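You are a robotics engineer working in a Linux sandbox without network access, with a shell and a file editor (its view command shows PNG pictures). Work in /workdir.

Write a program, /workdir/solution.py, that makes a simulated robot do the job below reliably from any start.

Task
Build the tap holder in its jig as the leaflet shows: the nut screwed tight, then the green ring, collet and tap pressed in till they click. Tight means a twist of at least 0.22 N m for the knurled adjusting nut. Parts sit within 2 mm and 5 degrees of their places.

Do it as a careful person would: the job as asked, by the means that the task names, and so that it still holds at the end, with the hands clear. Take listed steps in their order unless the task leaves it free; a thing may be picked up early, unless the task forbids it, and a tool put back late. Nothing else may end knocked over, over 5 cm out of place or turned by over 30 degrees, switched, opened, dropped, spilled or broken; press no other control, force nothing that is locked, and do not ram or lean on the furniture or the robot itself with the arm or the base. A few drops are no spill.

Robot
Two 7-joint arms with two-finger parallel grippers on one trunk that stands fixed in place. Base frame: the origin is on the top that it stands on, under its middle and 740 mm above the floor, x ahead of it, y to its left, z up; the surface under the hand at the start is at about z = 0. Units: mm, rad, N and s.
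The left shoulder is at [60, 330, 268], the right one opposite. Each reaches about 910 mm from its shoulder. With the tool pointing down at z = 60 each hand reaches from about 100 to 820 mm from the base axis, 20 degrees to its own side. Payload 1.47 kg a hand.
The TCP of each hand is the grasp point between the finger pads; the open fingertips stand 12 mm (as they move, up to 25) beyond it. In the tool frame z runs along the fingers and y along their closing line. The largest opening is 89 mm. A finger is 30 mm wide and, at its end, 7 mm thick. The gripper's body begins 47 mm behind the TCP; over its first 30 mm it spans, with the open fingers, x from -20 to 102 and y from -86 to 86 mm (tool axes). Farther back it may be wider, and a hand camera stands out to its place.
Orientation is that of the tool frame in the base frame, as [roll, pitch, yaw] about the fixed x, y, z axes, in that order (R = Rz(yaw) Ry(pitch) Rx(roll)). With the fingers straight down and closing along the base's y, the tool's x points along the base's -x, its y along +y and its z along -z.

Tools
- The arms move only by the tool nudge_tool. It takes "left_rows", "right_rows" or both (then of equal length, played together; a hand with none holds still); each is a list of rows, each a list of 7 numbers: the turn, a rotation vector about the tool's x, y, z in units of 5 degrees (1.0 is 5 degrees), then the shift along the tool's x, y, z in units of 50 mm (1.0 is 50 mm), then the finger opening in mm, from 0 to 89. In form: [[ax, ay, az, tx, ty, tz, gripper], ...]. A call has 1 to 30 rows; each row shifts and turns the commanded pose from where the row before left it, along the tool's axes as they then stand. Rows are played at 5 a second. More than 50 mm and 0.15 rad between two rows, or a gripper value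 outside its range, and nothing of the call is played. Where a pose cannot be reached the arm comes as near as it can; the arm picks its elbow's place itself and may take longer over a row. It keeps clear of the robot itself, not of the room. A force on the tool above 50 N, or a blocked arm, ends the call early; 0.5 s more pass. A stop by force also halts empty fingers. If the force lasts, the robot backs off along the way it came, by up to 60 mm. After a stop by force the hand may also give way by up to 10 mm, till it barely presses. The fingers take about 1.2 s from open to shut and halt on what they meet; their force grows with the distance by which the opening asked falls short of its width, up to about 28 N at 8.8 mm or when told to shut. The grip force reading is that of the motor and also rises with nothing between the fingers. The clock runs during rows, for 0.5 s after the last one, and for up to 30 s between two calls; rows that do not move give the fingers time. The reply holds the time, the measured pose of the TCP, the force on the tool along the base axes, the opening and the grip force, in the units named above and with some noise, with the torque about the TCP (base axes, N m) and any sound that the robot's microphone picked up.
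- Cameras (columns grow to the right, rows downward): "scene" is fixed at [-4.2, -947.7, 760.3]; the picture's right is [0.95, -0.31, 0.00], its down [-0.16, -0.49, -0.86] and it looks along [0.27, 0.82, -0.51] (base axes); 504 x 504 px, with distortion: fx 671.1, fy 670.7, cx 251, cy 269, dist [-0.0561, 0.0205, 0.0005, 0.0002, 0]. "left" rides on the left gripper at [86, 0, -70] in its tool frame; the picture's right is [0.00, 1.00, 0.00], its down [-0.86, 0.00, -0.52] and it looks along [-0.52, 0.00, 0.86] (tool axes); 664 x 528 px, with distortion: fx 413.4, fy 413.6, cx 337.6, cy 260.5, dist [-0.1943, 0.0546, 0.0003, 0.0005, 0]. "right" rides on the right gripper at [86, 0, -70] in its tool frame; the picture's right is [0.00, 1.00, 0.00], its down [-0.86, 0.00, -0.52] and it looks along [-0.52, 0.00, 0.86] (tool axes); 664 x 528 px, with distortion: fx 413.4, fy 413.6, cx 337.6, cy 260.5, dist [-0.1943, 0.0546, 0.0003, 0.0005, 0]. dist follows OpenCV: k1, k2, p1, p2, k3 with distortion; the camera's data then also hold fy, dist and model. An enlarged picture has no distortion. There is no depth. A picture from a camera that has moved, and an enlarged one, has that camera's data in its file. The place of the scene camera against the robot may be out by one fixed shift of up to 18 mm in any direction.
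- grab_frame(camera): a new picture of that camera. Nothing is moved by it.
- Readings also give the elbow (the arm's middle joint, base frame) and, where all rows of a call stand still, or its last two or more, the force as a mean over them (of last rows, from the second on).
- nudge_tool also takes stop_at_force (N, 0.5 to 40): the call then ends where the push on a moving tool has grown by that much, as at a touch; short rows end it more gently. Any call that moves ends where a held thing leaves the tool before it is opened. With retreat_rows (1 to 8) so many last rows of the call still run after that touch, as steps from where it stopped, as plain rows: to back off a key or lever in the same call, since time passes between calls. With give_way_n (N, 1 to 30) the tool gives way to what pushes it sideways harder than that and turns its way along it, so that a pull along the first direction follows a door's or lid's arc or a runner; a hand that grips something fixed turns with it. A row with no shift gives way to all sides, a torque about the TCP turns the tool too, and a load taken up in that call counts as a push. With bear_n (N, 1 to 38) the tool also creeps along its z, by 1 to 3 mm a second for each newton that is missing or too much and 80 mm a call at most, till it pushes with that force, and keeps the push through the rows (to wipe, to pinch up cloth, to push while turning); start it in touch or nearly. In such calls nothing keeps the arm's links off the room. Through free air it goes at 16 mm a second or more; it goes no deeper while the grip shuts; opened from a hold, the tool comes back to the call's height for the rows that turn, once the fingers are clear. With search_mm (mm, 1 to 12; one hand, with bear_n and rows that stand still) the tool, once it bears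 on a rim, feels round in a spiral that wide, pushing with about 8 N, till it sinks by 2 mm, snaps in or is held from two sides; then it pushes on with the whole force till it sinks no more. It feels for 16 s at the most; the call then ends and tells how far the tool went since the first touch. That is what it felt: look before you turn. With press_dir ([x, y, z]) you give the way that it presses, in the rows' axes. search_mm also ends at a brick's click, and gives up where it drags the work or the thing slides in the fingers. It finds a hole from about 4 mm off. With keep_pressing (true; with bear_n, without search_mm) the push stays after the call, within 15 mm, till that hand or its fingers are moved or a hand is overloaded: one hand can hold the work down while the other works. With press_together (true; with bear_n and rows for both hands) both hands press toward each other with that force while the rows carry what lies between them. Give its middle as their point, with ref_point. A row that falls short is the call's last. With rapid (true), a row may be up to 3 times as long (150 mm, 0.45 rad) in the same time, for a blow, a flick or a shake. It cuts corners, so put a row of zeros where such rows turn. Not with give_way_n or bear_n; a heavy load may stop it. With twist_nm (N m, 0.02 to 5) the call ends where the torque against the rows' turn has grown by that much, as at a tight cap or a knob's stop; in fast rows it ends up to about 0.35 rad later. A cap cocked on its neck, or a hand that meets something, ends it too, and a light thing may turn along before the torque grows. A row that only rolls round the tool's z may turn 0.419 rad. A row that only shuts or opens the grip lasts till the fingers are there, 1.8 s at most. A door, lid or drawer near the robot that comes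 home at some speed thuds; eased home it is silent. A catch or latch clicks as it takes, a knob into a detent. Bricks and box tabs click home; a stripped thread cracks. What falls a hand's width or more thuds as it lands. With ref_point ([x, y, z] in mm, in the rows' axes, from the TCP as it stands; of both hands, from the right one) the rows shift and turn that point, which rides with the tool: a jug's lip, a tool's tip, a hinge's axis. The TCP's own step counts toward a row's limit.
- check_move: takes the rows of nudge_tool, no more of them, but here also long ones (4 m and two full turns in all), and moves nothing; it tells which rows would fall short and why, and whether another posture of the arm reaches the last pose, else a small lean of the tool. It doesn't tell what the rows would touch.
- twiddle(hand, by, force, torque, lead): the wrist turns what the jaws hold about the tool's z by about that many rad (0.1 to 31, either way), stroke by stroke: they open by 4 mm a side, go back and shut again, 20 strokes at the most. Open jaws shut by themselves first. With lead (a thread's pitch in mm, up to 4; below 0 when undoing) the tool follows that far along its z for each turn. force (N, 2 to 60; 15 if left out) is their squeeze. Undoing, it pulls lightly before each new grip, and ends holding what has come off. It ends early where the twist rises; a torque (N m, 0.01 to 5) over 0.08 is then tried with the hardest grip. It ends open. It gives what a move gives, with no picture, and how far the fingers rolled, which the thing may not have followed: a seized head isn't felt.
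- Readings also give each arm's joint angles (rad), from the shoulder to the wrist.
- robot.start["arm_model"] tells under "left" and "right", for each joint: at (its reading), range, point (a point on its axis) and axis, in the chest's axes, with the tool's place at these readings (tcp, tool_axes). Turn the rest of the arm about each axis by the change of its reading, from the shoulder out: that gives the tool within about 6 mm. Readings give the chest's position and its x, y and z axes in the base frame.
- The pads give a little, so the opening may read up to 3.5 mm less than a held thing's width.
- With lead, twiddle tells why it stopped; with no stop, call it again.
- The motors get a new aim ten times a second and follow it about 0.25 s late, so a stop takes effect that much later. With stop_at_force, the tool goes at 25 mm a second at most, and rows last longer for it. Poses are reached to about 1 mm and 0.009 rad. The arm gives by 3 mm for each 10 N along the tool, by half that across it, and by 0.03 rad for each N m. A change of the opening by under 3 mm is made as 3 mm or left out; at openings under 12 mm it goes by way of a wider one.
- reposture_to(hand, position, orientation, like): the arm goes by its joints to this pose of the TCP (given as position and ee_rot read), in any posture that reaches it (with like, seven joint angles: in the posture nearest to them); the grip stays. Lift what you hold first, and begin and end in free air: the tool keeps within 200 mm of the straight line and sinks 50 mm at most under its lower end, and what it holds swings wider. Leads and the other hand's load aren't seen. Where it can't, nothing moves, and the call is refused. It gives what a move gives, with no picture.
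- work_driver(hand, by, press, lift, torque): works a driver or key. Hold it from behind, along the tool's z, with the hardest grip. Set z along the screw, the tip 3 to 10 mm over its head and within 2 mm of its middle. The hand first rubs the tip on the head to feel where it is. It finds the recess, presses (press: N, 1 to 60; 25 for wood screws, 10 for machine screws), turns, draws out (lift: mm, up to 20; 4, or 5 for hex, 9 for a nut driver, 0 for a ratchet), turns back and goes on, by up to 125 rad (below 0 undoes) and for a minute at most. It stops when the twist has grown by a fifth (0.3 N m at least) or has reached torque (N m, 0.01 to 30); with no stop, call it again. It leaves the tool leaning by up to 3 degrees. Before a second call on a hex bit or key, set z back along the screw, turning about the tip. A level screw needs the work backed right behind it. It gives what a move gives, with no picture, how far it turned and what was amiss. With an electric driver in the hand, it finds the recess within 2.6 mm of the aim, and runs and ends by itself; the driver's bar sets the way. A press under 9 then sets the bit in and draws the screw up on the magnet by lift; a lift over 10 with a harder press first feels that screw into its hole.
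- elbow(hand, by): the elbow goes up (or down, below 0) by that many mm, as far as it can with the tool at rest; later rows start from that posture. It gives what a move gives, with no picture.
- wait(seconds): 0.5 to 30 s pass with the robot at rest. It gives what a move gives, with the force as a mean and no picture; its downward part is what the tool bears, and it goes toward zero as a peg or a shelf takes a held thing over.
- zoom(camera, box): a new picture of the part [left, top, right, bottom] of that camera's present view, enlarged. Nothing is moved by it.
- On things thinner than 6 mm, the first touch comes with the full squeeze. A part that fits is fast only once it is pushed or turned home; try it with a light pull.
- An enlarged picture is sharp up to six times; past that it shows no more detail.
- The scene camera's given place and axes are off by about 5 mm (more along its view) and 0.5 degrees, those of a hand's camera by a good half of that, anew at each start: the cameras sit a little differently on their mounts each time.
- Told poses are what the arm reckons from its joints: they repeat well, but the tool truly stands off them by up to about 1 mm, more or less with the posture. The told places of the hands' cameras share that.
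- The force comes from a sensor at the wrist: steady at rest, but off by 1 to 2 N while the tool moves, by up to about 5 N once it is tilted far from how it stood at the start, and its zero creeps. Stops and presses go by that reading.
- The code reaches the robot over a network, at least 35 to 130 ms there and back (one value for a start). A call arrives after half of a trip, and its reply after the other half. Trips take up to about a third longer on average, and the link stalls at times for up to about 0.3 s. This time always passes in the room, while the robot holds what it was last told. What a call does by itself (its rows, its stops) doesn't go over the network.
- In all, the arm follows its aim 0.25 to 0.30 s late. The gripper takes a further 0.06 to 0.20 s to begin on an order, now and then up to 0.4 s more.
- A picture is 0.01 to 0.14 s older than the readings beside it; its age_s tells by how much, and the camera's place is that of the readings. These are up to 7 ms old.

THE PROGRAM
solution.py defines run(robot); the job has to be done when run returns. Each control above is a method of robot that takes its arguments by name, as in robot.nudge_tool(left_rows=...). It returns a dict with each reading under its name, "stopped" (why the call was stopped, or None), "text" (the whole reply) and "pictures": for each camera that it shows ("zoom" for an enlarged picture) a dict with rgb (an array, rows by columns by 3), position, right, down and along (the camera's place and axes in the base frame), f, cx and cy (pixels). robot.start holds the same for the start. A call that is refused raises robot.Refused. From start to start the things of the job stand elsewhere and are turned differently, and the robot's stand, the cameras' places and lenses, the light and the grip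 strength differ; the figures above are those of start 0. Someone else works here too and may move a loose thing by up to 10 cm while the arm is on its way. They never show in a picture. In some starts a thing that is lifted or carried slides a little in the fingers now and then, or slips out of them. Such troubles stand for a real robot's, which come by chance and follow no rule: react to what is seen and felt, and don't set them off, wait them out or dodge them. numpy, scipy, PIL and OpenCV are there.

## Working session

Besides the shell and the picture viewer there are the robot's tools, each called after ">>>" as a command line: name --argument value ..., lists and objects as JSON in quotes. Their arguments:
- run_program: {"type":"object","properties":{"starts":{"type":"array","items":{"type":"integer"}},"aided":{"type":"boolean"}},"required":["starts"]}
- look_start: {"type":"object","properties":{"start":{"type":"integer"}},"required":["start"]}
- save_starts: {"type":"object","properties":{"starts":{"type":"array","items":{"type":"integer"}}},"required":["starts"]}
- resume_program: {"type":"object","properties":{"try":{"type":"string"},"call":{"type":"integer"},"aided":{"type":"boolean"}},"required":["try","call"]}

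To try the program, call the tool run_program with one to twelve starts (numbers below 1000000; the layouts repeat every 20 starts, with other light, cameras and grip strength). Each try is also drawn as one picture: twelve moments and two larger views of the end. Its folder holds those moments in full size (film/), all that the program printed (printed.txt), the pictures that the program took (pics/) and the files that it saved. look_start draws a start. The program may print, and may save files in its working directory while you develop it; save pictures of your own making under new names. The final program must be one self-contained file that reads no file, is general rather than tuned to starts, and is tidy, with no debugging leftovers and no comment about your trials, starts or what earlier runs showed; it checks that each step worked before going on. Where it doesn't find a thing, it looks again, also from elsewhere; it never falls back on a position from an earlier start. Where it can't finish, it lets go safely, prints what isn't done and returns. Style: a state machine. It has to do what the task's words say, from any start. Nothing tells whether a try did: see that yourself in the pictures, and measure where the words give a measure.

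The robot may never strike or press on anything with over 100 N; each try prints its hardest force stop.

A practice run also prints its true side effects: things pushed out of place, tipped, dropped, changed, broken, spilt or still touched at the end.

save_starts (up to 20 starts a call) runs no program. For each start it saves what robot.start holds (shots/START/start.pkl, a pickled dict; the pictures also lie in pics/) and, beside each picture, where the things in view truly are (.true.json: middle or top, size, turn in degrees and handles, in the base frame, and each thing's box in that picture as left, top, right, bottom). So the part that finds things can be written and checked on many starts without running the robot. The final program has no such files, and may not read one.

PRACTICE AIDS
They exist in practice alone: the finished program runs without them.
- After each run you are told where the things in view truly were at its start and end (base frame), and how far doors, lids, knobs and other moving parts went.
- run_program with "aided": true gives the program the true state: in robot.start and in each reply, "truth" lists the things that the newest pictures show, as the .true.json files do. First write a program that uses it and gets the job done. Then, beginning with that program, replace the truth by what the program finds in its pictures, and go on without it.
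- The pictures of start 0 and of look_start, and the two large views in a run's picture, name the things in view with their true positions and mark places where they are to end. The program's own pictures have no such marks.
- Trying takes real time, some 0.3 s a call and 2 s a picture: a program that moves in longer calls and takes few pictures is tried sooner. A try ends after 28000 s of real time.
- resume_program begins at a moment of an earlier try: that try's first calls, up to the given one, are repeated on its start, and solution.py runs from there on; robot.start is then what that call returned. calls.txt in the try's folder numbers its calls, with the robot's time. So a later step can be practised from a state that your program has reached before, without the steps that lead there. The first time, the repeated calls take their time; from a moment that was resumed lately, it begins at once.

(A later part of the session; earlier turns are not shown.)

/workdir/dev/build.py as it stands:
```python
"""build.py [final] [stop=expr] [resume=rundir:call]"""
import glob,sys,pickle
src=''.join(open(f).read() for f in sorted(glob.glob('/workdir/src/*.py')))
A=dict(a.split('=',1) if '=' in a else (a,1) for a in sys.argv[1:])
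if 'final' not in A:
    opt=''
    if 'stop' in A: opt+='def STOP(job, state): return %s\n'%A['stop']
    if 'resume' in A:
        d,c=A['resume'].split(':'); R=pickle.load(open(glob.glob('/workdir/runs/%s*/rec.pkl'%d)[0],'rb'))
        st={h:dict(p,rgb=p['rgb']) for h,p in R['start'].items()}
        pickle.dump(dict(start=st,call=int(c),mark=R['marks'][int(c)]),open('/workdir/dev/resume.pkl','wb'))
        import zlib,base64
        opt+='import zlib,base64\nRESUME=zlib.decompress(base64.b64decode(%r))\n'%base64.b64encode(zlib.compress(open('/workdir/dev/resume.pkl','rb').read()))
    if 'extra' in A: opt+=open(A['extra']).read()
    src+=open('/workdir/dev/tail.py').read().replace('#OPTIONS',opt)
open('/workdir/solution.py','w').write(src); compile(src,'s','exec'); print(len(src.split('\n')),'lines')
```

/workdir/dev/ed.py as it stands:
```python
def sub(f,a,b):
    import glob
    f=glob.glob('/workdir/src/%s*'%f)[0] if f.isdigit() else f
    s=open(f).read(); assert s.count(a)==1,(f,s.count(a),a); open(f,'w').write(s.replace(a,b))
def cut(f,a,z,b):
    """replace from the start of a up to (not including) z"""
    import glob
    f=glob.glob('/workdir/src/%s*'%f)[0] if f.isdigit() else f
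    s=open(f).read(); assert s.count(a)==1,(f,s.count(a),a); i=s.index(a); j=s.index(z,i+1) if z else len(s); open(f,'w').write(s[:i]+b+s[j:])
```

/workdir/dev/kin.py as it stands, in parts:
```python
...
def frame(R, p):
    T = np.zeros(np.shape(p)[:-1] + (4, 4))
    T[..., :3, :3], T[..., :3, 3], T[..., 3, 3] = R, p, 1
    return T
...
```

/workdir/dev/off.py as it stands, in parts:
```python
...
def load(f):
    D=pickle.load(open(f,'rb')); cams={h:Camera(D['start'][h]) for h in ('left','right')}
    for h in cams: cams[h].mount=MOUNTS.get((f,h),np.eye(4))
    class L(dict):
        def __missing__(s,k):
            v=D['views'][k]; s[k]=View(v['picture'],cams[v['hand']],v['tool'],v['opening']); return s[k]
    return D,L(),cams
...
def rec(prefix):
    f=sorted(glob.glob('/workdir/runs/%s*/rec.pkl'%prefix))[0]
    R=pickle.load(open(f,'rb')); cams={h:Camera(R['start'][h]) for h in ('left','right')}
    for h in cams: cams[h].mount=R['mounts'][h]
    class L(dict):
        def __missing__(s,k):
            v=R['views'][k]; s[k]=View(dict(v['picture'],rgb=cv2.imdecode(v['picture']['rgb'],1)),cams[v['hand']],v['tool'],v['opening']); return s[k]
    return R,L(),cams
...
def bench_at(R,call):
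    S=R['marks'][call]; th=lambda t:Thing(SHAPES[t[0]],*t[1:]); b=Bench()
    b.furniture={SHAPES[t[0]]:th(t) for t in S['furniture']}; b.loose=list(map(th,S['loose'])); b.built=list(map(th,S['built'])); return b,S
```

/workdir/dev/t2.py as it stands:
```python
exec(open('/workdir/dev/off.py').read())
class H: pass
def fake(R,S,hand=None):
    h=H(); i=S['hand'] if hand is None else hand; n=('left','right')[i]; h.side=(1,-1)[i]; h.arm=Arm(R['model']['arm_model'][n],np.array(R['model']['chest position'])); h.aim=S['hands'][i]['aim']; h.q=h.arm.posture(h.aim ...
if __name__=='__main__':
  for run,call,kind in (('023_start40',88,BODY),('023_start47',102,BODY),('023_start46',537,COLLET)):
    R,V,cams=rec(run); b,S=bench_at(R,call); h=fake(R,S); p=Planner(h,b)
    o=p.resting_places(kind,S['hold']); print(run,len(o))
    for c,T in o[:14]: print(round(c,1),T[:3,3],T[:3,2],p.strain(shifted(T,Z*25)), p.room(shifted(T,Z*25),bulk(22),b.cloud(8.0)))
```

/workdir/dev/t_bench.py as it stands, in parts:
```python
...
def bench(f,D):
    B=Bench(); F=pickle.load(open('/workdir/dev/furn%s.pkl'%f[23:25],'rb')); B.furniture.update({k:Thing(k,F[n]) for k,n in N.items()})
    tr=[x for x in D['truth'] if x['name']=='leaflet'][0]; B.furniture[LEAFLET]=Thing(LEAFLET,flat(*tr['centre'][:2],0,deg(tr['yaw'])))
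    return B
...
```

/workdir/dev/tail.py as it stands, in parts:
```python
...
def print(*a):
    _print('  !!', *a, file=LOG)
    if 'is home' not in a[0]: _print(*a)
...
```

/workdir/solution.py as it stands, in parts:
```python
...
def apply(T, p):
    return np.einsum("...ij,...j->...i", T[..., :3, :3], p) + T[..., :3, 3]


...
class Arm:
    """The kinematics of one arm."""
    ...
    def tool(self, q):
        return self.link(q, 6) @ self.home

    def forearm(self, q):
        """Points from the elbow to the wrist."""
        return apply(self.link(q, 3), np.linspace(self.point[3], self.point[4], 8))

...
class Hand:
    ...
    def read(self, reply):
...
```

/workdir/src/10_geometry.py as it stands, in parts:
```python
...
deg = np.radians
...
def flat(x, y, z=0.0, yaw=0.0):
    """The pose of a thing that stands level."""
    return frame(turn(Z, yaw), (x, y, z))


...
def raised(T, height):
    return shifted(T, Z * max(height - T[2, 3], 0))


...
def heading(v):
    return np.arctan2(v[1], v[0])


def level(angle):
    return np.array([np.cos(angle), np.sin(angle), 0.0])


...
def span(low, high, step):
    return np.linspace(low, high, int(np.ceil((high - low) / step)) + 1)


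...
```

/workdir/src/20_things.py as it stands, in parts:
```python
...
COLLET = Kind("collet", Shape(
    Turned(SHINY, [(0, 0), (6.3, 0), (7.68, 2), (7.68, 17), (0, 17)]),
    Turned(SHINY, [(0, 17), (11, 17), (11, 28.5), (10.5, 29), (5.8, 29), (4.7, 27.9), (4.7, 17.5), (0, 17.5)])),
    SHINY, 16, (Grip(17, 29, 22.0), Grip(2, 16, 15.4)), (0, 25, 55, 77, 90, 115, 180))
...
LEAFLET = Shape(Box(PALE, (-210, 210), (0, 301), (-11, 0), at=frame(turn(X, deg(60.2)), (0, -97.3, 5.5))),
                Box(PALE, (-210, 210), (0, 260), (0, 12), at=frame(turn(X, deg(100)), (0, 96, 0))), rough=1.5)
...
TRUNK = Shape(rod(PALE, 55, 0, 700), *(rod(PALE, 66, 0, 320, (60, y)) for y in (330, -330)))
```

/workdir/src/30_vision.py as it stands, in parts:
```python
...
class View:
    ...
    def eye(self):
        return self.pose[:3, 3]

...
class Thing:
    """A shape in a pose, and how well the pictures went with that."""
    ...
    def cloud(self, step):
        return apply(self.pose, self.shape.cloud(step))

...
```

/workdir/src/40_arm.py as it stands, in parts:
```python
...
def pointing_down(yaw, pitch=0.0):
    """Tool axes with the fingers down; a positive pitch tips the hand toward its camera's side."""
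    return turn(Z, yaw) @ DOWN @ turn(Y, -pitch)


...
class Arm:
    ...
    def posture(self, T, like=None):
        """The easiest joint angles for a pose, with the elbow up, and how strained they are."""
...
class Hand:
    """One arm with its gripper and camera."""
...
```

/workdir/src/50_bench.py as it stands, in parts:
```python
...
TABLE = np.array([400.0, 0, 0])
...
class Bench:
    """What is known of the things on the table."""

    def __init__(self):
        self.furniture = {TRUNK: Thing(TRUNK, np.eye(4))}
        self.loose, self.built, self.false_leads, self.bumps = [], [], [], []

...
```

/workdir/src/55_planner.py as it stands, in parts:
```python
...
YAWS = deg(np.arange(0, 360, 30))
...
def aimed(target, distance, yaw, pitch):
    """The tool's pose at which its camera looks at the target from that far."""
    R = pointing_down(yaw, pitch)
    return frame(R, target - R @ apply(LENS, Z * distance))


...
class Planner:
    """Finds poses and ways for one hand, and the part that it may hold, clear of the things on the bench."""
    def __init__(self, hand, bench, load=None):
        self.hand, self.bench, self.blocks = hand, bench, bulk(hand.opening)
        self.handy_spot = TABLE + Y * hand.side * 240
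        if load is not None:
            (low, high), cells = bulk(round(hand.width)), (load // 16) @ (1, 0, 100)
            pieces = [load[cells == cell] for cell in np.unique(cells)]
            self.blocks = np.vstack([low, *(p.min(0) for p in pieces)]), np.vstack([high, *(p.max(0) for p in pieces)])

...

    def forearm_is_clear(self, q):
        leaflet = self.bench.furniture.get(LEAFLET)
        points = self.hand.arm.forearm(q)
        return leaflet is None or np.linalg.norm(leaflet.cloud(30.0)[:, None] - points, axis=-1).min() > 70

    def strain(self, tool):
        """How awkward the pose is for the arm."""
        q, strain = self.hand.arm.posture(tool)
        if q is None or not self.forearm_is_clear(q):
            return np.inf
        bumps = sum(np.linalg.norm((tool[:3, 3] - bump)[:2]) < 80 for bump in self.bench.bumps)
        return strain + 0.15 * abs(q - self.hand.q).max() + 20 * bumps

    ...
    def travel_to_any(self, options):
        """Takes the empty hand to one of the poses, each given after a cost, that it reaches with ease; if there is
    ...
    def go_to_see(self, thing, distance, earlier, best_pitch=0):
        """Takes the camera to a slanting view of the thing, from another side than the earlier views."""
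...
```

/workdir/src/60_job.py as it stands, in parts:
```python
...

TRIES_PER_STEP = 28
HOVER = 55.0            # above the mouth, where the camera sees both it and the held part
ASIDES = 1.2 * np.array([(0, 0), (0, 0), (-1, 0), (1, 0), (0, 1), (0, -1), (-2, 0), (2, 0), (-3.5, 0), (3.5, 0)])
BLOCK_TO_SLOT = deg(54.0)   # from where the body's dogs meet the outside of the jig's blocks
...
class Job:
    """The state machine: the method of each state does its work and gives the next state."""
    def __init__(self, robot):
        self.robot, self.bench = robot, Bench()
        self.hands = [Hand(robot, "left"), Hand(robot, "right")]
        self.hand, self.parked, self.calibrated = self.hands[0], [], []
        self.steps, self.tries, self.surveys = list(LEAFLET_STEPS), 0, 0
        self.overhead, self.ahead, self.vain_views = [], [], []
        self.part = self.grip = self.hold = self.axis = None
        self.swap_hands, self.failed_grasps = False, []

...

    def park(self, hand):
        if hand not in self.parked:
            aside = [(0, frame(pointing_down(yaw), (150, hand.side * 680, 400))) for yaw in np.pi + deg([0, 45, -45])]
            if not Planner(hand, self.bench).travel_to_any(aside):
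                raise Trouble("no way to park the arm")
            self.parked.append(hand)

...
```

View /workdir/runs/057_start401/film.png

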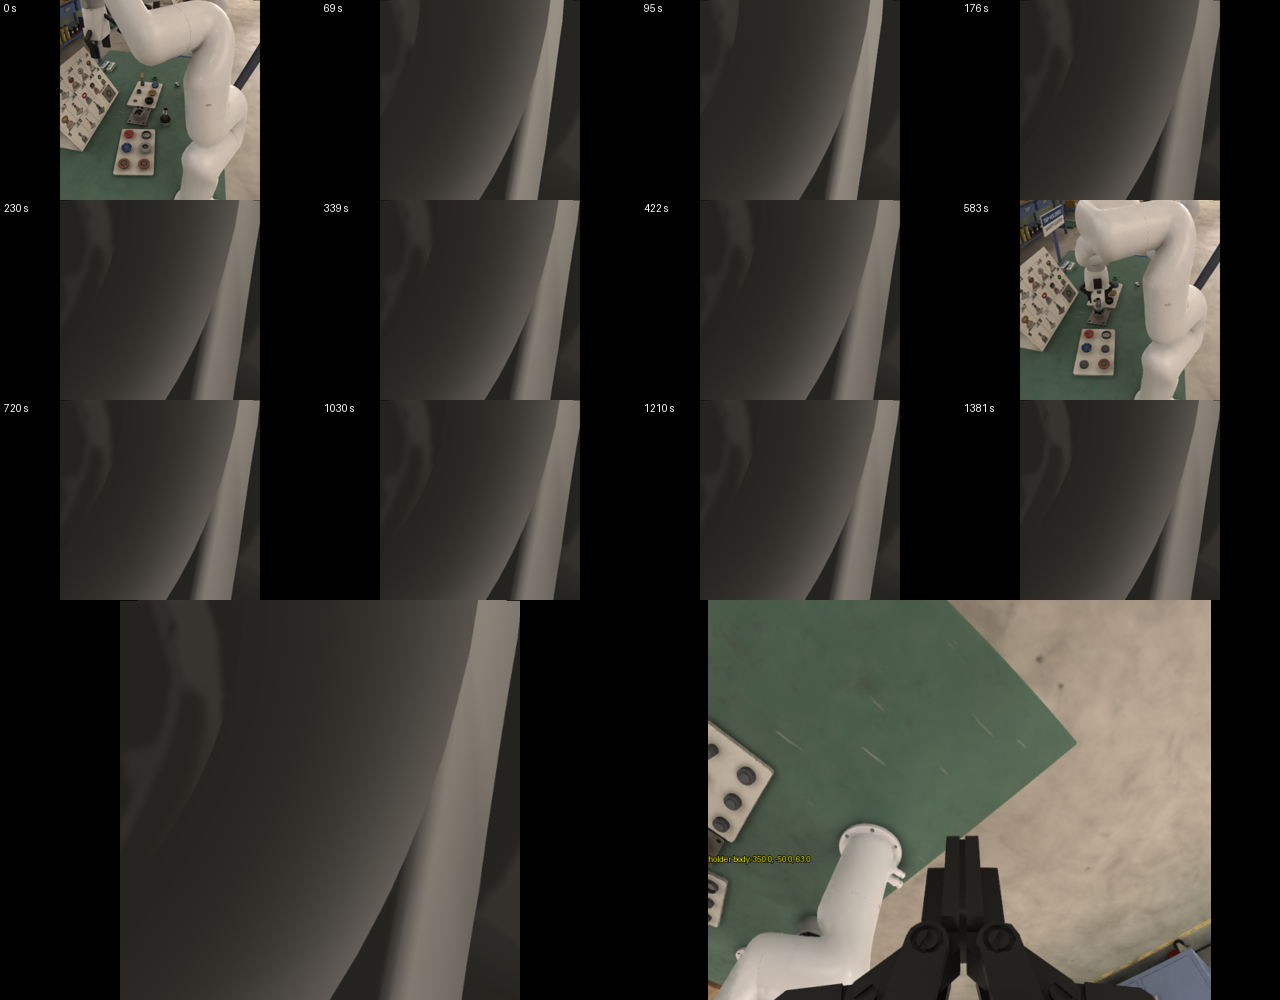

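```bash
cd /workdir && cp solution.py solution_12of12.py && cat > /tmp/t.py <<'EOF'
exec(open('/workdir/dev/t2.py').read().split("if __name__")[0])
import json
starts={}
for f in sorted(glob.glob('/workdir/runs/*/rec.pkl')):
    d=os.path.dirname(f); n=int(d.split('start')[-1]); j=d+'/pics/000_scene.json'
    if n in starts or not os.path.exists(j): continue
    R=pickle.load(open(f,'rb')); m=R['model']
    if 'left_joint angles' not in m or m.get('clock',0)>1: print('skip',d,list(m)[:6]); continue
    starts[n]=({k:v for k,v in m.items() if k!='pictures'},np.array(json.load(open(j))['position']))
for f in glob.glob('/workdir/shots/*/start.pkl'):
    s=pickle.load(open(f,'rb')); starts[int(f.split('/')[-2])]=({k:v for k,v in s.items() if k!='pictures'},np.array(s['pictures']['scene']['position']))
pickle.dump(starts,open('/workdir/dev/starts.pkl','wb')); print(len(starts))
cams={int(j.split('start')[-1].split('/')[0]):json.load(open(j))['position'] for j in glob.glob('/workdir/runs/*/pics/000_scene.json')}
cams.update({n:c.tolist() for n,(m,c) in starts.items()}); pickle.dump(cams,open('/workdir/dev/cams.pkl','wb')); print(len(cams))
m=starts[0][0]; a=Arm(m['arm_model']['left'],np.array(m['chest position'])); print(apply(np.linalg.inv(a.home),a.point))
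def line(a,q): return np.vstack([a.forearm(q),apply(a.tool(q),np.outer(np.linspace(-320,0,8),Z))])
g=[]
for n,(m,c) in starts.items():
    for h in 'left','right':
        a=Arm(m['arm_model'][h],np.array(m['chest position'])); g.append((round(np.linalg.norm(line(a,np.array(m[h+'_joint angles']))-c,axis=1).min()),n,h))
print(sorted(g)[:8])
print(sorted((int(np.linalg.norm(np.array([c[0],abs(c[1]),c[2]])-(150,680,680))),n,*np.round(c).astype(int).tolist()) for n,c in cams.items())[:30])
EOF
(ulimit -v 3000000; timeout 550 python3 /tmp/t.py | tail -20)
```

```text
70
82
[[ 392.43  -80.11   51.06]
 [ 392.43  -80.11   51.06]
 [ 429.1  -206.87 -210.62]
 [ 382.07 -189.23 -225.69]
 [  65.77  -38.02 -246.83]
 [  65.77  -38.02 -246.83]
 [  -0.     -0.06 -149.8 ]]
[(307, 308, 'left'), (310, 300, 'right'), (319, 259, 'right'), (323, 15, 'right'), (326, 311, 'right'), (333, 4, 'left'), (333, 7, 'right'), (334, 11, 'right')]
[(9, 403, 160, -680, 678), (25, 14, 131, -691, 667), (28, 308, 168, 658, 684), (44, 252, 179, 647, 684), (54, 12, 142, 678, 626), (57, 306, 182, 717, 651), (57, 401, 123, 631, 667), (82, 258, 137, 733, 618), (84, 234, 69, -685, 657), (84, 250, 136, 755, 643), (89, 17, 74, 689, 725), (90, 311, 94, -714, 617), (91, 254, 73, -700, 635), (92, 300, 134, -590, 695), (106, 301, 79, 609, 644), (108, 259, 54, -651, 638), (110, 249, 53, 694, 630), (113, 246, 223, 641, 758), (124, 115, 81, 738, 594), (135, 406, 256, 740, 621), (148, 310, 6, 711, 659), (159, 232, 220, 578, 780), (166, 319, 21, 777, 641), (180, 6, 305, 744, 612), (236, 1, -31, -575, 791), (239, 10, 162, 783, 896), (305, 7, -54, -510, 830), (313, 227, -23, -488, 858), (314, 15, -47, -485, 828), (319, 0, -4, -948, 760)]
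```

```bash
cd /workdir && cat > /tmp/t.py <<'EOF'
exec(open('/workdir/dev/t2.py').read().split("if __name__")[0])
starts=pickle.load(open('/workdir/dev/starts.pkl','rb')); cams=pickle.load(open('/workdir/dev/cams.pkl','rb'))
C=np.array([[c[0],abs(c[1]),c[2]] for c in cams.values()])
m=starts[0][0]
def line(a,q): return np.vstack([a.forearm(q),apply(a.tool(q),np.outer(np.linspace(-290,0,8),Z))])
for h,side in ('left',1),('right',-1):
  a=Arm(m['arm_model'][h],np.array(m['chest position'])); Cs=C*(1,side,1)
  gap=lambda q: np.linalg.norm(line(a,q)[:,None]-Cs,axis=-1).min(0)
  firsts=[a.posture(raised(a.tool(np.array(s[h+'_joint angles'])),420),np.array(s[h+'_joint angles']))[0] for s,_ in list(starts.values())[:25]]
  firsts+=[a.posture(frame(pointing_down(y),(350,0,200)))[0] for y in YAWS]
  for p in (150,680,400),(200,450,400),(250,480,400),(240,430,400),(300,500,400),(220,420,400),(150,500,400),(280,450,400):
    out=[]
    for yaw in 0,45,-45:
        q,s=a.posture(frame(pointing_down(np.pi+deg(yaw)),np.multiply(p,(1,side,1))))
        if q is None: out.append('none'); continue
        path=np.min([gap(x) for f in firsts if f is not None for x in np.linspace(f,q,10)],0)
        out.append('s%.1f min %d <130:%d path %d <130:%d'%(s,gap(q).min(),(gap(q)<130).sum(),path.min(),(path<130).sum()))
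    print(h,p,*out,sep=' | ')
  for yaw,x,ys in [(0, 340, (330, 100)), (np.pi, 460, (380, 130)), (0, 280, (520, 100))]:
    for y in ys:
        out=[]
        for da in deg([0,20,-20,45,-45]):
            T=aimed(np.array([x,side*y,0.]),532,yaw+da,deg(-37)); q,s=a.posture(T)
            out.append('none' if q is None else 's%.1f %d/%d'%(s,gap(q).min(),(gap(q)<130).sum()))
        print('survey',x,y,np.round(T[:3,3]),*out,sep=' | ')
EOF
(ulimit -v 3000000; timeout 550 python3 /tmp/t.py)
```

```text
left | (150, 680, 400) | s0.2 min 15 <130:20 path 15 <130:22 | s0.2 min 15 <130:20 path 15 <130:22 | s0.3 min 15 <130:20 path 15 <130:22
left | (200, 450, 400) | s0.0 min 155 <130:0 path 151 <130:0 | s0.0 min 155 <130:0 path 151 <130:0 | s0.1 min 155 <130:0 path 151 <130:0
left | (250, 480, 400) | s0.0 min 135 <130:0 path 135 <130:0 | s0.0 min 135 <130:0 path 135 <130:0 | s0.1 min 135 <130:0 path 135 <130:0
left | (240, 430, 400) | s0.0 min 173 <130:0 path 167 <130:0 | s0.0 min 173 <130:0 path 167 <130:0 | s0.1 min 173 <130:0 path 167 <130:0
left | (300, 500, 400) | s0.0 min 142 <130:0 path 142 <130:0 | s0.0 min 142 <130:0 path 142 <130:0 | s0.1 min 142 <130:0 path 142 <130:0
left | (220, 420, 400) | s0.0 min 181 <130:0 path 167 <130:0 | s0.0 min 181 <130:0 path 167 <130:0 | s0.1 min 181 <130:0 path 167 <130:0
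left | (150, 500, 400) | s0.1 min 91 <130:1 path 91 <130:2 | s0.1 min 91 <130:1 path 91 <130:2 | s0.2 min 91 <130:1 path 91 <130:2
left | (280, 450, 400) | s0.0 min 167 <130:0 path 167 <130:0 | s0.0 min 167 <130:0 path 167 <130:0 | s0.1 min 167 <130:0 path 167 <130:0
survey | 340 | 330 | [397. 273. 422.] | s1.3 261/0 | s0.6 264/0 | s0.6 329/0 | s0.4 236/0 | s0.3 313/0
survey | 340 | 100 | [397.  43. 422.] | s0.2 387/0 | s0.2 327/0 | none | s0.4 286/0 | none
survey | 460 | 380 | [403. 437. 422.] | s0.1 225/0 | s0.1 304/0 | s0.1 155/0 | s0.1 282/0 | s0.2 135/0
survey | 460 | 130 | [403. 187. 422.] | s0.1 280/0 | s0.2 282/0 | s0.0 289/0 | s0.3 305/0 | s0.1 279/0
survey | 280 | 520 | [337. 463. 422.] | s0.3 244/0 | s0.5 225/0 | s0.3 263/0 | s1.2 127/1 | s0.2 280/0
survey | 280 | 100 | [337.  43. 422.] | s0.3 339/0 | s0.8 305/0 | s0.3 374/0 | s0.2 286/0 | s0.9 413/0
right | (150, 680, 400) | s0.2 min 15 <130:20 path 15 <130:22 | s0.3 min 15 <130:20 path 15 <130:22 | s0.2 min 15 <130:20 path 15 <130:22
right | (200, 450, 400) | s0.0 min 155 <130:0 path 142 <130:0 | s0.1 min 155 <130:0 path 143 <130:0 | s0.0 min 155 <130:0 path 142 <130:0
right | (250, 480, 400) | s0.0 min 135 <130:0 path 135 <130:0 | s0.1 min 135 <130:0 path 135 <130:0 | s0.0 min 135 <130:0 path 135 <130:0
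right | (240, 430, 400) | s0.0 min 173 <130:0 path 168 <130:0 | s0.1 min 173 <130:0 path 168 <130:0 | s0.0 min 173 <130:0 path 168 <130:0
right | (300, 500, 400) | s0.0 min 142 <130:0 path 142 <130:0 | s0.1 min 142 <130:0 path 142 <130:0 | s0.0 min 142 <130:0 path 142 <130:0
right | (220, 420, 400) | s0.0 min 181 <130:0 path 168 <130:0 | s0.1 min 181 <130:0 path 168 <130:0 | s0.0 min 181 <130:0 path 168 <130:0
right | (150, 500, 400) | s0.1 min 91 <130:1 path 91 <130:2 | s0.2 min 91 <130:1 path 91 <130:2 | s0.1 min 91 <130:1 path 91 <130:2
right | (280, 450, 400) | s0.0 min 167 <130:0 path 167 <130:0 | s0.1 min 167 <130:0 path 167 <130:0 | s0.0 min 167 <130:0 path 167 <130:0
survey | 340 | 330 | [ 397. -387.  422.] | s1.3 363/0 | s0.6 329/0 | s0.6 264/0 | s0.3 313/0 | s0.4 235/0
survey | 340 | 100 | [ 397. -157.  422.] | s0.2 387/0 | none | s0.2 327/0 | none | s0.4 303/0
survey | 460 | 380 | [ 403. -323.  422.] | s0.1 225/0 | s0.1 155/0 | s0.1 304/0 | s0.2 135/0 | s0.1 282/0
survey | 460 | 130 | [403. -73. 422.] | s0.1 280/0 | s0.0 289/0 | s0.2 282/0 | s0.1 279/0 | s0.3 305/0
survey | 280 | 520 | [ 337. -577.  422.] | s0.3 244/0 | s0.3 263/0 | s0.5 225/0 | s0.2 280/0 | s1.2 127/1
survey | 280 | 100 | [ 337. -157.  422.] | s0.3 339/0 | s0.3 380/0 | s0.8 305/0 | s0.9 414/0 | s0.2 286/0
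```

```bash
cd /workdir && cat > /tmp/e.py <<'EOF'
exec(open('/workdir/dev/ed.py').read())
sub('50','''    def __init__(self):
        self.furniture = {TRUNK: Thing(TRUNK, np.eye(4))}
''','''    def __init__(self, scene_camera):
        self.furniture, self.scene_camera = {TRUNK: Thing(TRUNK, np.eye(4))}, np.array(scene_camera)
''')
cut('55','    def forearm_is_clear(self, q):','    def strain(self, tool):','''    def arm_is_clear(self, q):
        """Whether the forearm keeps away from the leaflet, and both it and the wrist from the scene camera."""
        arm, leaflet = self.hand.arm, self.bench.furniture.get(LEAFLET)
        forearm, wrist = arm.forearm(q), apply(arm.tool(q), np.outer(span(-290, 0, 45), Z))
        if np.linalg.norm(np.vstack([forearm, wrist]) - self.bench.scene_camera, axis=1).min() < 125:
            return False
        return leaflet is None or np.linalg.norm(leaflet.cloud(30.0)[:, None] - forearm, axis=-1).min() > 70

''')
s=open('/workdir/src/55_planner.py').read().replace('forearm_is_clear','arm_is_clear'); open('/workdir/src/55_planner.py','w').write(s)
sub('60','robot, Bench()','robot, Bench(robot.start["pictures"]["scene"]["position"])')
sub('60','''            aside = [(0, frame(pointing_down(yaw), (150, hand.side * 680, 400))) for yaw in np.pi + deg([0, 45, -45])]
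''','''            aside = [(2 * rank, frame(pointing_down(yaw), (x, hand.side * y, 400)))
                     for rank, (x, y) in enumerate(PARKING) for yaw in np.pi + deg([0, 45, -45])]
''')
sub('60','''TRIES_PER_STEP = 28
''','''TRIES_PER_STEP = 28
PARKING = (150, 680), (260, 490), (220, 420)    # where an idle hand may wait, the best place first
''')
EOF
python3 /tmp/e.py; diff -r src_bak8 src; grep -n "Bench()" dev/*.py | cut -c1-120; grep -n "start" dev/tail.py | cut -c1-200
```

```text
diff -r src_bak8/50_bench.py src/50_bench.py
28,29c28,29
<     def __init__(self):
<         self.furniture = {TRUNK: Thing(TRUNK, np.eye(4))}
---
>     def __init__(self, scene_camera):
>         self.furniture, self.scene_camera = {TRUNK: Thing(TRUNK, np.eye(4))}, np.array(scene_camera)
diff -r src_bak8/55_planner.py src/55_planner.py
107,110c107,113
<     def forearm_is_clear(self, q):
<         leaflet = self.bench.furniture.get(LEAFLET)
<         points = self.hand.arm.forearm(q)
<         return leaflet is None or np.linalg.norm(leaflet.cloud(30.0)[:, None] - points, axis=-1).min() > 70
---
>     def arm_is_clear(self, q):
>         """Whether the forearm keeps away from the leaflet, and both it and the wrist from the scene camera."""
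>         arm, leaflet = self.hand.arm, self.bench.furniture.get(LEAFLET)
>         forearm, wrist = arm.forearm(q), apply(arm.tool(q), np.outer(span(-290, 0, 45), Z))
>         if np.linalg.norm(np.vstack([forearm, wrist]) - self.bench.scene_camera, axis=1).min() < 125:
>             return False
>         return leaflet is None or np.linalg.norm(leaflet.cloud(30.0)[:, None] - forearm, axis=-1).min() > 70
115c118
<         if q is None or not self.forearm_is_clear(q):
---
>         if q is None or not self.arm_is_clear(q):
129c132
<             return all(self.room(arm.tool(q), self.blocks, cloud) > 12 and self.forearm_is_clear(q)
---
>             return all(self.room(arm.tool(q), self.blocks, cloud) > 12 and self.arm_is_clear(q)
diff -r src_bak8/60_job.py src/60_job.py
41a42
> PARKING = (150, 680), (260, 490), (220, 420)    # where an idle hand may wait, the best place first
55c56
<         self.robot, self.bench = robot, Bench()
---
>         self.robot, self.bench = robot, Bench(robot.start["pictures"]["scene"]["position"])
99c100,101
<             aside = [(0, frame(pointing_down(yaw), (150, hand.side * 680, 400))) for yaw in np.pi + deg([0, 45, -45])]
---
>             aside = [(2 * rank, frame(pointing_down(yaw), (x, hand.side * y, 400)))
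>                      for rank, (x, y) in enumerate(PARKING) for yaw in np.pi + deg([0, 45, -45])]
dev/off.py:50:    S=R['marks'][call]; th=lambda t:Thing(SHAPES[t[0]],*t[1:]); b=Bench()
dev/t_bench.py:4:    B=Bench(); F=pickle.load(open('/workdir/dev/furn%s.pkl'%f[23:25],'rb')); B.furniture.update({k:Thin
dev/t_bench.py:11:        B=Bench(); B.find_furniture(tiles,tiles); B.furniture[LEAFLET]=B.furniture[TRUNK]; pickle.dump
dev/t_mem.py:8:b2=Bench(); t0=time.time(); b2.find_furniture(views,[V[2],V[5]]); print('furniture',rss(),time.time()-t0)
34:    def __init__(s, r): s.r = r; s.n = 0; s.last = {}; s.start = r.start; s.Refused = r.Refused
48:                more = ' | '.join(l for l in o['text'].split('\n') if not l.startswith(('clock', 'left', 'right', 'chest', 'stopped')))
110:        R = pickle.loads(RESUME); spy.start = dict(robot.start, pictures=R['start']); spy.n = R['call']
111:    REC['start'] = {h: spy.start['pictures'][h] for h in ('left', 'right')}; REC['model'] = {k: v for k, v in spy.start.items() if k != 'pictures'}
```

```bash
cd /workdir && cat > /tmp/e.py <<'EOF'
exec(open('/workdir/dev/ed.py').read())
cut('55','    def arm_is_clear(self, q):','    def strain(self, tool):','''    def camera_gap(self, q):
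        """How near the forearm and the wrist come to the scene camera."""
        arm = self.hand.arm
        points = np.vstack([arm.forearm(q), apply(arm.tool(q), np.outer(span(-290, 0, 45), Z))])
        return np.linalg.norm(points - self.bench.scene_camera, axis=1).min()

    def arm_is_clear(self, q):
        if self.camera_gap(q) < self.camera_room:
            return False
        leaflet, forearm = self.bench.furniture.get(LEAFLET), self.hand.arm.forearm(q)
        return leaflet is None or np.linalg.norm(leaflet.cloud(30.0)[:, None] - forearm, axis=-1).min() > 70

''')
sub('55','''        self.handy_spot = TABLE + Y * hand.side * 240
''','''        self.handy_spot, self.camera_room = TABLE + Y * hand.side * 240, min(0.85 * self.camera_gap(hand.q), 125)
''')
sub('60','''    def park(self, hand):
''','''    def park(self, hand):
        """Takes a hand out of the way: far out to its side, unless its wrist would meet the scene camera there."""
''')
sub('60','''            aside = [(2 * rank, frame(pointing_down(yaw), (x, hand.side * y, 400)))
                     for rank, (x, y) in enumerate(PARKING) for yaw in np.pi + deg([0, 45, -45])]
''','''            far, near, wrist = np.array([(150, 680, 400), (230, 450, 400), (200, 650, 680)]) * (1, hand.side, 1)
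            place = far if np.linalg.norm(wrist - self.bench.scene_camera) > 230 else near
            aside = [(0, frame(pointing_down(yaw), place)) for yaw in np.pi + deg([0, 45, -45])]
''')
sub('60','''PARKING = (150, 680), (260, 490), (220, 420)    # where an idle hand may wait, the best place first
''','')
EOF
python3 /tmp/e.py; sed -i 's/b=Bench()/b=Bench((0,0,3000))/' dev/off.py
cat > /tmp/t.py <<'EOF'
exec(open('/workdir/dev/t2.py').read().split("if __name__")[0])
import json
cams=pickle.load(open('/workdir/dev/cams.pkl','rb'))
out=[]
for j in glob.glob('/workdir/runs/*/pics/000_scene.json'):
    d=json.load(open(j)); c=np.array(d['position']); a=np.array(d['along']); t=c-a*c[2]/a[2]
    out.append((int(-c[2]/a[2]),int(np.degrees(np.arcsin(-a[2]))),int(np.degrees(heading(a))),*t[:2].round().astype(int).tolist()))
out=np.array(sorted(set(out))); print(out.min(0),out.max(0)); print(out[abs(out[:,2])>60].tolist())
EOF
python3 /tmp/t.py
```

```text
[ 957   31  -91  204 -162] [1486   81   75  487  152]
[[957, 41, 75, 252, -6], [979, 40, 70, 299, 50], [1006, 39, -73, 292, -134], [1014, 50, -91, 204, -71], [1018, 42, -86, 225, -107], [1019, 42, -70, 426, -53], [1021, 40, -78, 282, -126], [1031, 39, 74, 277, 82], [1052, 41, 69, 405, 152], [1053, 35, -71, 405, -77], [1053, 35, 66, 429, 71], [1060, 54, 67, 212, 88], [1063, 54, 65, 239, 133], [1073, 37, -62, 395, -42], [1073, 44, -76, 397, -99], [1076, 39, 74, 377, 127], [1086, 35, -63, 450, -97], [1086, 36, -74, 415, -121], [1088, 76, 65, 204, 50], [1092, 36, -75, 352, -101], [1097, 35, -68, 354, -49], [1098, 34, -83, 354, -162], [1100, 32, -67, 429, -121], [1350, 36, 62, 406, -2], [1486, 31, -65, 487, -139]]
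```

```bash
cd /workdir && cat > /tmp/e.py <<'EOF'
exec(open('/workdir/dev/ed.py').read())
sub('60','''            place = far if np.linalg.norm(wrist - self.bench.scene_camera) > 230 else near
            aside = [(0, frame(pointing_down(yaw), place)) for yaw in np.pi + deg([0, 45, -45])]
''','''            places = [far, near] if np.linalg.norm(wrist - self.bench.scene_camera) > 230 else [near]
            aside = [(3 * rank, frame(pointing_down(yaw), place))
                     for rank, place in enumerate(places) for yaw in np.pi + deg([0, 45, -45])]
''')
EOF
python3 /tmp/e.py
cat > dev/t_park.py <<'EOF'
exec(open('/workdir/dev/t2.py').read().split("if __name__")[0])
starts=pickle.load(open('/workdir/dev/starts.pkl','rb')); cams=pickle.load(open('/workdir/dev/cams.pkl','rb'))
R,V,_=rec('046_start240'); c0=min(c for c,m in R['marks'].items() if m['state']=='FIND'); b,S=bench_at(R,c0)
class FH:
    def __init__(s,m,n):
        s.side=1 if n=='left' else -1; s.arm=Arm(m['arm_model'][n],np.array(m['chest position'])); s.q=np.array(m[n+'_joint angles']); s.aim=s.pose=s.arm.tool(s.q); s.opening=89.; s.qs=[s.q]
    is_at=Hand.is_at
    def go(s,T,q): s.qs+=list(np.linspace(s.q,q,12)); s.q=q; s.aim=s.pose=T; return True
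    def move(s,T,**k):
        q=s.arm.posture(T,s.q)[0]; return q is not None and s.go(T,q)
    reposture=go
    def can_move(s,*a): return True
rng=np.random.default_rng(int(sys.argv[1])); n=0; keys=list(starts); t0=time.time()
while time.time()-t0<420:
    el,az=deg(rng.uniform(31,60)),deg(rng.uniform(50,92))*rng.choice([1,-1])
    c=np.array([rng.uniform(200,450),rng.uniform(-160,160),0])-rng.uniform(950,1100)*(np.cos(el)*level(az)-np.sin(el)*Z)
    side=int(np.sign(c[1]))
    if np.linalg.norm(c-(200,650*side,680))>330: continue
    m=starts[rng.choice(keys)][0]; h=FH(m,'left' if side>0 else 'right'); j=Job.__new__(Job); j.parked=[]; j.bench=Bench(c); res=[]
    def park():
        j.parked=[]
        try: j.park(h); res.append(int(abs(h.aim[1,3])))
        except Trouble: res.append('FAIL')
    park()
    for y in 330,100:
        res.append(Planner(h,j.bench).travel_to_any([(4*abs(a),aimed(np.array([340,side*y,0.]),532,a,deg(-37))) for a in deg([0,20,-20,45,-45])]))
    park(); j.bench=b; b.scene_camera=c
    t=Thing(COLLET.shape,flat(rng.uniform(170,480),side*rng.uniform(100,480))); res.append(Planner(h,b).go_to_see(t,240,[])); park()
    p=Planner(h,b); g=min(map(p.camera_gap,h.qs)); n+=1
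    if g<110 or 'FAIL' in res or False in res: print(c.round(),res,int(g),flush=True)
print(n,'cases')
EOF
(ulimit -v 3000000; timeout 550 python3 dev/t_park.py 1 & timeout 550 python3 dev/t_park.py 2; wait)
```

```text
[125. 448. 740.] ['FAIL', True, True, 'FAIL', True, 'FAIL'] 211
[ 206. -544.  772.] ['FAIL', True, True, 'FAIL', True, 450] 127
[ 275. -487.  792.] ['FAIL', True, True, 'FAIL', True, 'FAIL'] 152
[ 125. -529.  605.] [450, True, True, 'FAIL', True, 'FAIL'] 100
[ 216. -539.  788.] [450, True, True, 'FAIL', True, 450] 119
[ 176. -468.  775.] ['FAIL', True, True, 'FAIL', True, 'FAIL'] 195
[ 278. -516.  804.] ['FAIL', True, True, 'FAIL', True, 450] 140
[164. 475. 798.] ['FAIL', True, True, 'FAIL', True, 450] 128
[212. 504. 665.] ['FAIL', True, True, 'FAIL', True, 'FAIL'] 165
[137. 510. 702.] ['FAIL', True, True, 'FAIL', True, 'FAIL'] 234
[ 211. -424.  728.] ['FAIL', True, True, 'FAIL', True, 680] 142
[ 184. -554.  707.] ['FAIL', True, True, 'FAIL', True, 'FAIL'] 267
[ 287. -519.  797.] ['FAIL', True, True, 'FAIL', True, 450] 139
[ 214. -494.  786.] ['FAIL', True, True, 'FAIL', True, 'FAIL'] 289
[212. 474. 779.] ['FAIL', True, True, 'FAIL', True, 'FAIL'] 242
[ 348. -500.  739.] ['FAIL', True, True, 'FAIL', True, 'FAIL'] 186
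[287. 502. 757.] ['FAIL', True, True, 'FAIL', True, 'FAIL'] 215
[154. 484. 743.] ['FAIL', True, True, 'FAIL', True, 'FAIL'] 248
[265. 608. 724.] ['FAIL', False, False, 'FAIL', True, 450] 164
[ 212. -480.  744.] ['FAIL', True, True, 'FAIL', True, 'FAIL'] 187
[224. 524. 802.] ['FAIL', True, True, 'FAIL', True, 450] 134
[ 229. -531.  749.] ['FAIL', True, True, 'FAIL', True, 'FAIL'] 246
[138. 466. 779.] [450, True, True, 'FAIL', True, 450] 115
[ 261. -529.  737.] ['FAIL', True, True, 'FAIL', True, 'FAIL'] 218
[198. 608. 753.] ['FAIL', False, False, 'FAIL', True, 450] 173
[ 182. -521.  720.] ['FAIL', True, True, 'FAIL', True, 'FAIL'] 223
[ -53. -454.  649.] ['FAIL', True, True, 680, True, 680] 122
433 cases
427 cases
```

```bash
cd /workdir && cp src_bak8/55_planner.py src_bak8/60_job.py src/ && cat > /tmp/e.py <<'EOF'
exec(open('/workdir/dev/ed.py').read())
sub('55','''    def strain(self, tool):
''','''    def camera_gap(self, q):
        """How near the forearm and the wrist come to the scene camera on their way to a posture."""
        arm, way = self.hand.arm, np.linspace(self.hand.q, q, 9)[1:, None]
        points = np.hstack([arm.forearm(way), apply(arm.tool(way), np.outer(span(-320, 0, 40), Z))])
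        return np.linalg.norm(points - self.bench.scene_camera, axis=-1).min()

    def strain(self, tool):
''')
sub('55','.max() + 20 * bumps','.max() + 20 * bumps + 0.1 * max(170 - self.camera_gap(q), 0)')
sub('60','robot, Bench()','robot, Bench(robot.start["pictures"]["scene"]["position"])')
sub('60','''            aside = [(0, frame(pointing_down(yaw), (150, hand.side * 680, 400))) for yaw in np.pi + deg([0, 45, -45])]
''','''            aside = [(2 * rank, frame(pointing_down(yaw), (x, hand.side * y, 400)))
                     for rank, (x, y) in enumerate(PARKING) for yaw in np.pi + deg([0, 45, -45])]
''')
sub('60','''TRIES_PER_STEP = 28
''','''TRIES_PER_STEP = 28
PARKING = (150, 680), (230, 450)    # where an idle hand may wait, the better place first
''')
EOF
python3 /tmp/e.py; diff -r src_bak8 src | grep -c '^[<>]'
python3 - <<'EOF'
s=open('/workdir/dev/t_park.py').read()
s=s.replace("p=Planner(h,b); g=min(map(p.camera_gap,h.qs)); n+=1","g=min(np.linalg.norm(np.vstack([h.arm.forearm(q),apply(h.arm.tool(q),np.outer(span(-290,0,30),Z))])-c,axis=1).min() for q in h.qs); n+=1")
s=s.replace("    side=int(np.sign(c[1]))","    if sys.argv[1]=='0':\n        if not cams: break\n        c=np.array(cams.popitem()[1])\n    side=int(np.sign(c[1]))").replace('<420','<200').replace("if g<110 or","if g<(400 if sys.argv[1]=='0' else 90) or")
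open('/workdir/dev/t_park.py','w').write(s)
EOF
(ulimit -v 3000000; timeout 550 python3 dev/t_park.py 0 > /tmp/a.txt & timeout 550 python3 dev/t_park.py 2 > /tmp/b.txt; wait); cat /tmp/a.txt; echo; cat /tmp/b.txt
```

```text
18
Traceback (most recent call last):
  File "/workdir/dev/t_park.py", line 27, in <module>
    park()
    ~~~~^^
  File "/workdir/dev/t_park.py", line 25, in park
    try: j.park(h); res.append(int(abs(h.aim[1,3])))
         ~~~~~~^^^
  File "/workdir/src/60_job.py", line 102, in park
    if not Planner(hand, self.bench).travel_to_any(aside):
           ~~~~~~~~~~~~~~~~~~~~~~~~~~~~~~~~~~~~~~~^^^^^^^
  File "/workdir/src/55_planner.py", line 165, in travel_to_any
    rated = [(cost + self.strain(T), T) for cost, T in options if self.room(T, blocks, cloud) > 14]
                     ~~~~~~~~~~~^^^
  File "/workdir/src/55_planner.py", line 124, in strain
    return strain + 0.15 * abs(q - self.hand.q).max() + 20 * bumps + 0.1 * max(170 - self.camera_gap(q), 0)
                                                                                     ~~~~~~~~~~~~~~~^^^
  File "/workdir/src/55_planner.py", line 115, in camera_gap
    points = np.hstack([arm.forearm(way), apply(arm.tool(way), np.outer(span(-320, 0, 40), Z))])
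                        ~~~~~~~~~~~^^^^^
  File "/workdir/src/40_arm.py", line 82, in forearm
    return apply(self.link(q, 3), np.linspace(self.point[3], self.point[4], 8))
                 ~~~~~~~~~^^^^^^
  File "/workdir/src/40_arm.py", line 74, in link
    T = T @ self.joint(i, q[..., i] - self.at[i])
            ~~~~~~~~~~^^^^^^^^^^^^^^^^^^^^^^^^^^^
  File "/workdir/src/40_arm.py", line 68, in joint
    R = turn(self.axis[i], angle)
  File "/workdir/src/10_geometry.py", line 13, in turn
    return Rotation.from_rotvec(np.multiply.outer(angle, axis)).as_matrix()
           ~~~~~~~~~~~~~~~~~~~~^^^^^^^^^^^^^^^^^^^^^^^^^^^^^^^^
  File "scipy/spatial/transform/_rotation.pyx", line 1280, in scipy.spatial.transform._rotation.Rotation.from_rotvec
ValueError: Expected `rot_vec` to have shape (3,) or (N, 3), got (8, 1, 3)
Traceback (most recent call last):
  File "/workdir/dev/t_park.py", line 27, in <module>
    park()
    ~~~~^^
  File "/workdir/dev/t_park.py", line 25, in park
    try: j.park(h); res.append(int(abs(h.aim[1,3])))
         ~~~~~~^^^
  File "/workdir/src/60_job.py", line 102, in park
    if not Planner(hand, self.bench).travel_to_any(aside):
           ~~~~~~~~~~~~~~~~~~~~~~~~~~~~~~~~~~~~~~~^^^^^^^
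  File "/workdir/src/55_planner.py", line 165, in travel_to_any
    rated = [(cost + self.strain(T), T) for cost, T in options if self.room(T, blocks, cloud) > 14]
                     ~~~~~~~~~~~^^^
  File "/workdir/src/55_planner.py", line 124, in strain
    return strain + 0.15 * abs(q - self.hand.q).max() + 20 * bumps + 0.1 * max(170 - self.camera_gap(q), 0)
                                                                                     ~~~~~~~~~~~~~~~^^^
  File "/workdir/src/55_planner.py", line 115, in camera_gap
    points = np.hstack([arm.forearm(way), apply(arm.tool(way), np.outer(span(-320, 0, 40), Z))])
                        ~~~~~~~~~~~^^^^^
  File "/workdir/src/40_arm.py", line 82, in forearm
    return apply(self.link(q, 3), np.linspace(self.point[3], self.point[4], 8))
                 ~~~~~~~~~^^^^^^
  File "/workdir/src/40_arm.py", line 74, in link
    T = T @ self.joint(i, q[..., i] - self.at[i])
            ~~~~~~~~~~^^^^^^^^^^^^^^^^^^^^^^^^^^^
  File "/workdir/src/40_arm.py", line 68, in joint
    R = turn(self.axis[i], angle)
  File "/workdir/src/10_geometry.py", line 13, in turn
    return Rotation.from_rotvec(np.multiply.outer(angle, axis)).as_matrix()
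           ~~~~~~~~~~~~~~~~~~~~^^^^^^^^^^^^^^^^^^^^^^^^^^^^^^^^
  File "scipy/spatial/transform/_rotation.pyx", line 1280, in scipy.spatial.transform._rotation.Rotation.from_rotvec
ValueError: Expected `rot_vec` to have shape (3,) or (N, 3), got (8, 1, 3)
```

```bash
cd /workdir && cat > /tmp/e.py <<'EOF'
exec(open('/workdir/dev/ed.py').read())
cut('55','    def camera_gap(self, q):','    def strain(self, tool):','''    def camera_gap(self, q):
        """How near to the scene camera the forearm is in a posture, or the wrist on its way there."""
        arm = self.hand.arm
        wrist = apply(arm.tool(np.linspace(self.hand.q, q, 9)[1:])[:, None], np.outer(span(-320, 0, 40), Z))
        return np.linalg.norm(np.vstack([arm.forearm(q), *wrist]) - self.bench.scene_camera, axis=1).min()

''')
EOF
python3 /tmp/e.py
(ulimit -v 3000000; timeout 550 python3 dev/t_park.py 0 > /tmp/a.txt 2>&1 & timeout 550 python3 dev/t_park.py 2 > /tmp/b.txt 2>&1; wait); tail -32 /tmp/a.txt; echo; tail -20 /tmp/b.txt
```

```text
[ -31. -575.  791.] [680, True, True, 680, True, 680] 196
[142. 678. 626.] [450, True, True, 450, True, 450] 225
[162. 783. 896.] [680, True, True, 680, True, 680] 212
[ -54. -510.  830.] [680, True, True, 680, True, 680] 242
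[ 131. -691.  667.] [450, True, True, 450, True, 450] 238
[305. 744. 612.] [450, True, True, 450, True, 450] 302
[ 74. 689. 725.] [450, True, True, 450, True, 450] 267
[ 81. 738. 594.] [450, True, True, 450, True, 450] 306
[  6. 711. 659.] [450, True, True, 450, True, 450] 252
[ 134. -590.  695.] [450, True, True, 450, True, 450] 148
[ 21. 777. 641.] [680, True, True, 680, True, 680] 161
[168. 658. 684.] [450, True, True, 450, True, 450] 192
[  94. -714.  617.] [450, True, True, 450, True, 450] 239
[  54. -651.  638.] [450, True, True, 450, True, 450] 198
[223. 641. 758.] [450, True, True, 450, True, 450] 197
[ 160. -680.  678.] [450, True, True, 450, True, 450] 240
[137. 733. 618.] [450, True, True, 450, True, 450] 278
[179. 647. 684.] [450, True, True, 450, True, 450] 203
[220. 578. 780.] [450, True, True, 450, True, 450] 145
[ -23. -488.  858.] [680, True, True, 680, True, 680] 250
[  73. -700.  635.] [450, True, True, 450, True, 450] 290
[  69. -685.  657.] [450, True, True, 450, True, 450] 233
[256. 740. 621.] [450, True, True, 450, True, 450] 282
[ 53. 694. 630.] [450, True, True, 450, True, 450] 291
[ 79. 609. 644.] [450, True, True, 450, True, 450] 185
[182. 717. 651.] [450, True, True, 450, True, 450] 242
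[123. 631. 667.] [450, True, True, 450, True, 450] 186
[136. 755. 643.] [450, True, True, 450, True, 450] 319
28 cases

[ 338. -508.  791.] [680, True, True, 680, True, 680] 80
[212. 504. 665.] [680, True, True, 680, True, 680] 17
[137. 510. 702.] [680, True, True, 680, True, 450] 59
[ 184. -554.  707.] [680, True, True, 680, True, 680] 49
[287. 502. 757.] [680, True, True, 680, True, 680] 89
302 cases
```

```bash
cd /workdir && cp -r src src_bak9 && python3 dev/build.py final && awk 'length>120' solution.py | wc -l && diff solution_12of12.py solution.py
```

```text
1907 lines
0
967,968c967,968
<     def __init__(self):
<         self.furniture = {TRUNK: Thing(TRUNK, np.eye(4))}
---
>     def __init__(self, scene_camera):
>         self.furniture, self.scene_camera = {TRUNK: Thing(TRUNK, np.eye(4))}, np.array(scene_camera)
1210a1211,1216
>     def camera_gap(self, q):
>         """How near to the scene camera the forearm is in a posture, or the wrist on its way there."""
>         arm = self.hand.arm
>         wrist = apply(arm.tool(np.linspace(self.hand.q, q, 9)[1:])[:, None], np.outer(span(-320, 0, 40), Z))
>         return np.linalg.norm(np.vstack([arm.forearm(q), *wrist]) - self.bench.scene_camera, axis=1).min()
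> 
1217c1223
<         return strain + 0.15 * abs(q - self.hand.q).max() + 20 * bumps
---
>         return strain + 0.15 * abs(q - self.hand.q).max() + 20 * bumps + 0.1 * max(170 - self.camera_gap(q), 0)
1410a1417
> PARKING = (150, 680), (230, 450)    # where an idle hand may wait, the better place first
1424c1431
<         self.robot, self.bench = robot, Bench()
---
>         self.robot, self.bench = robot, Bench(robot.start["pictures"]["scene"]["position"])
1468c1475,1476
<             aside = [(0, frame(pointing_down(yaw), (150, hand.side * 680, 400))) for yaw in np.pi + deg([0, 45, -45])]
---
>             aside = [(2 * rank, frame(pointing_down(yaw), (x, hand.side * y, 400)))
>                      for rank, (x, y) in enumerate(PARKING) for yaw in np.pi + deg([0, 45, -45])]
```

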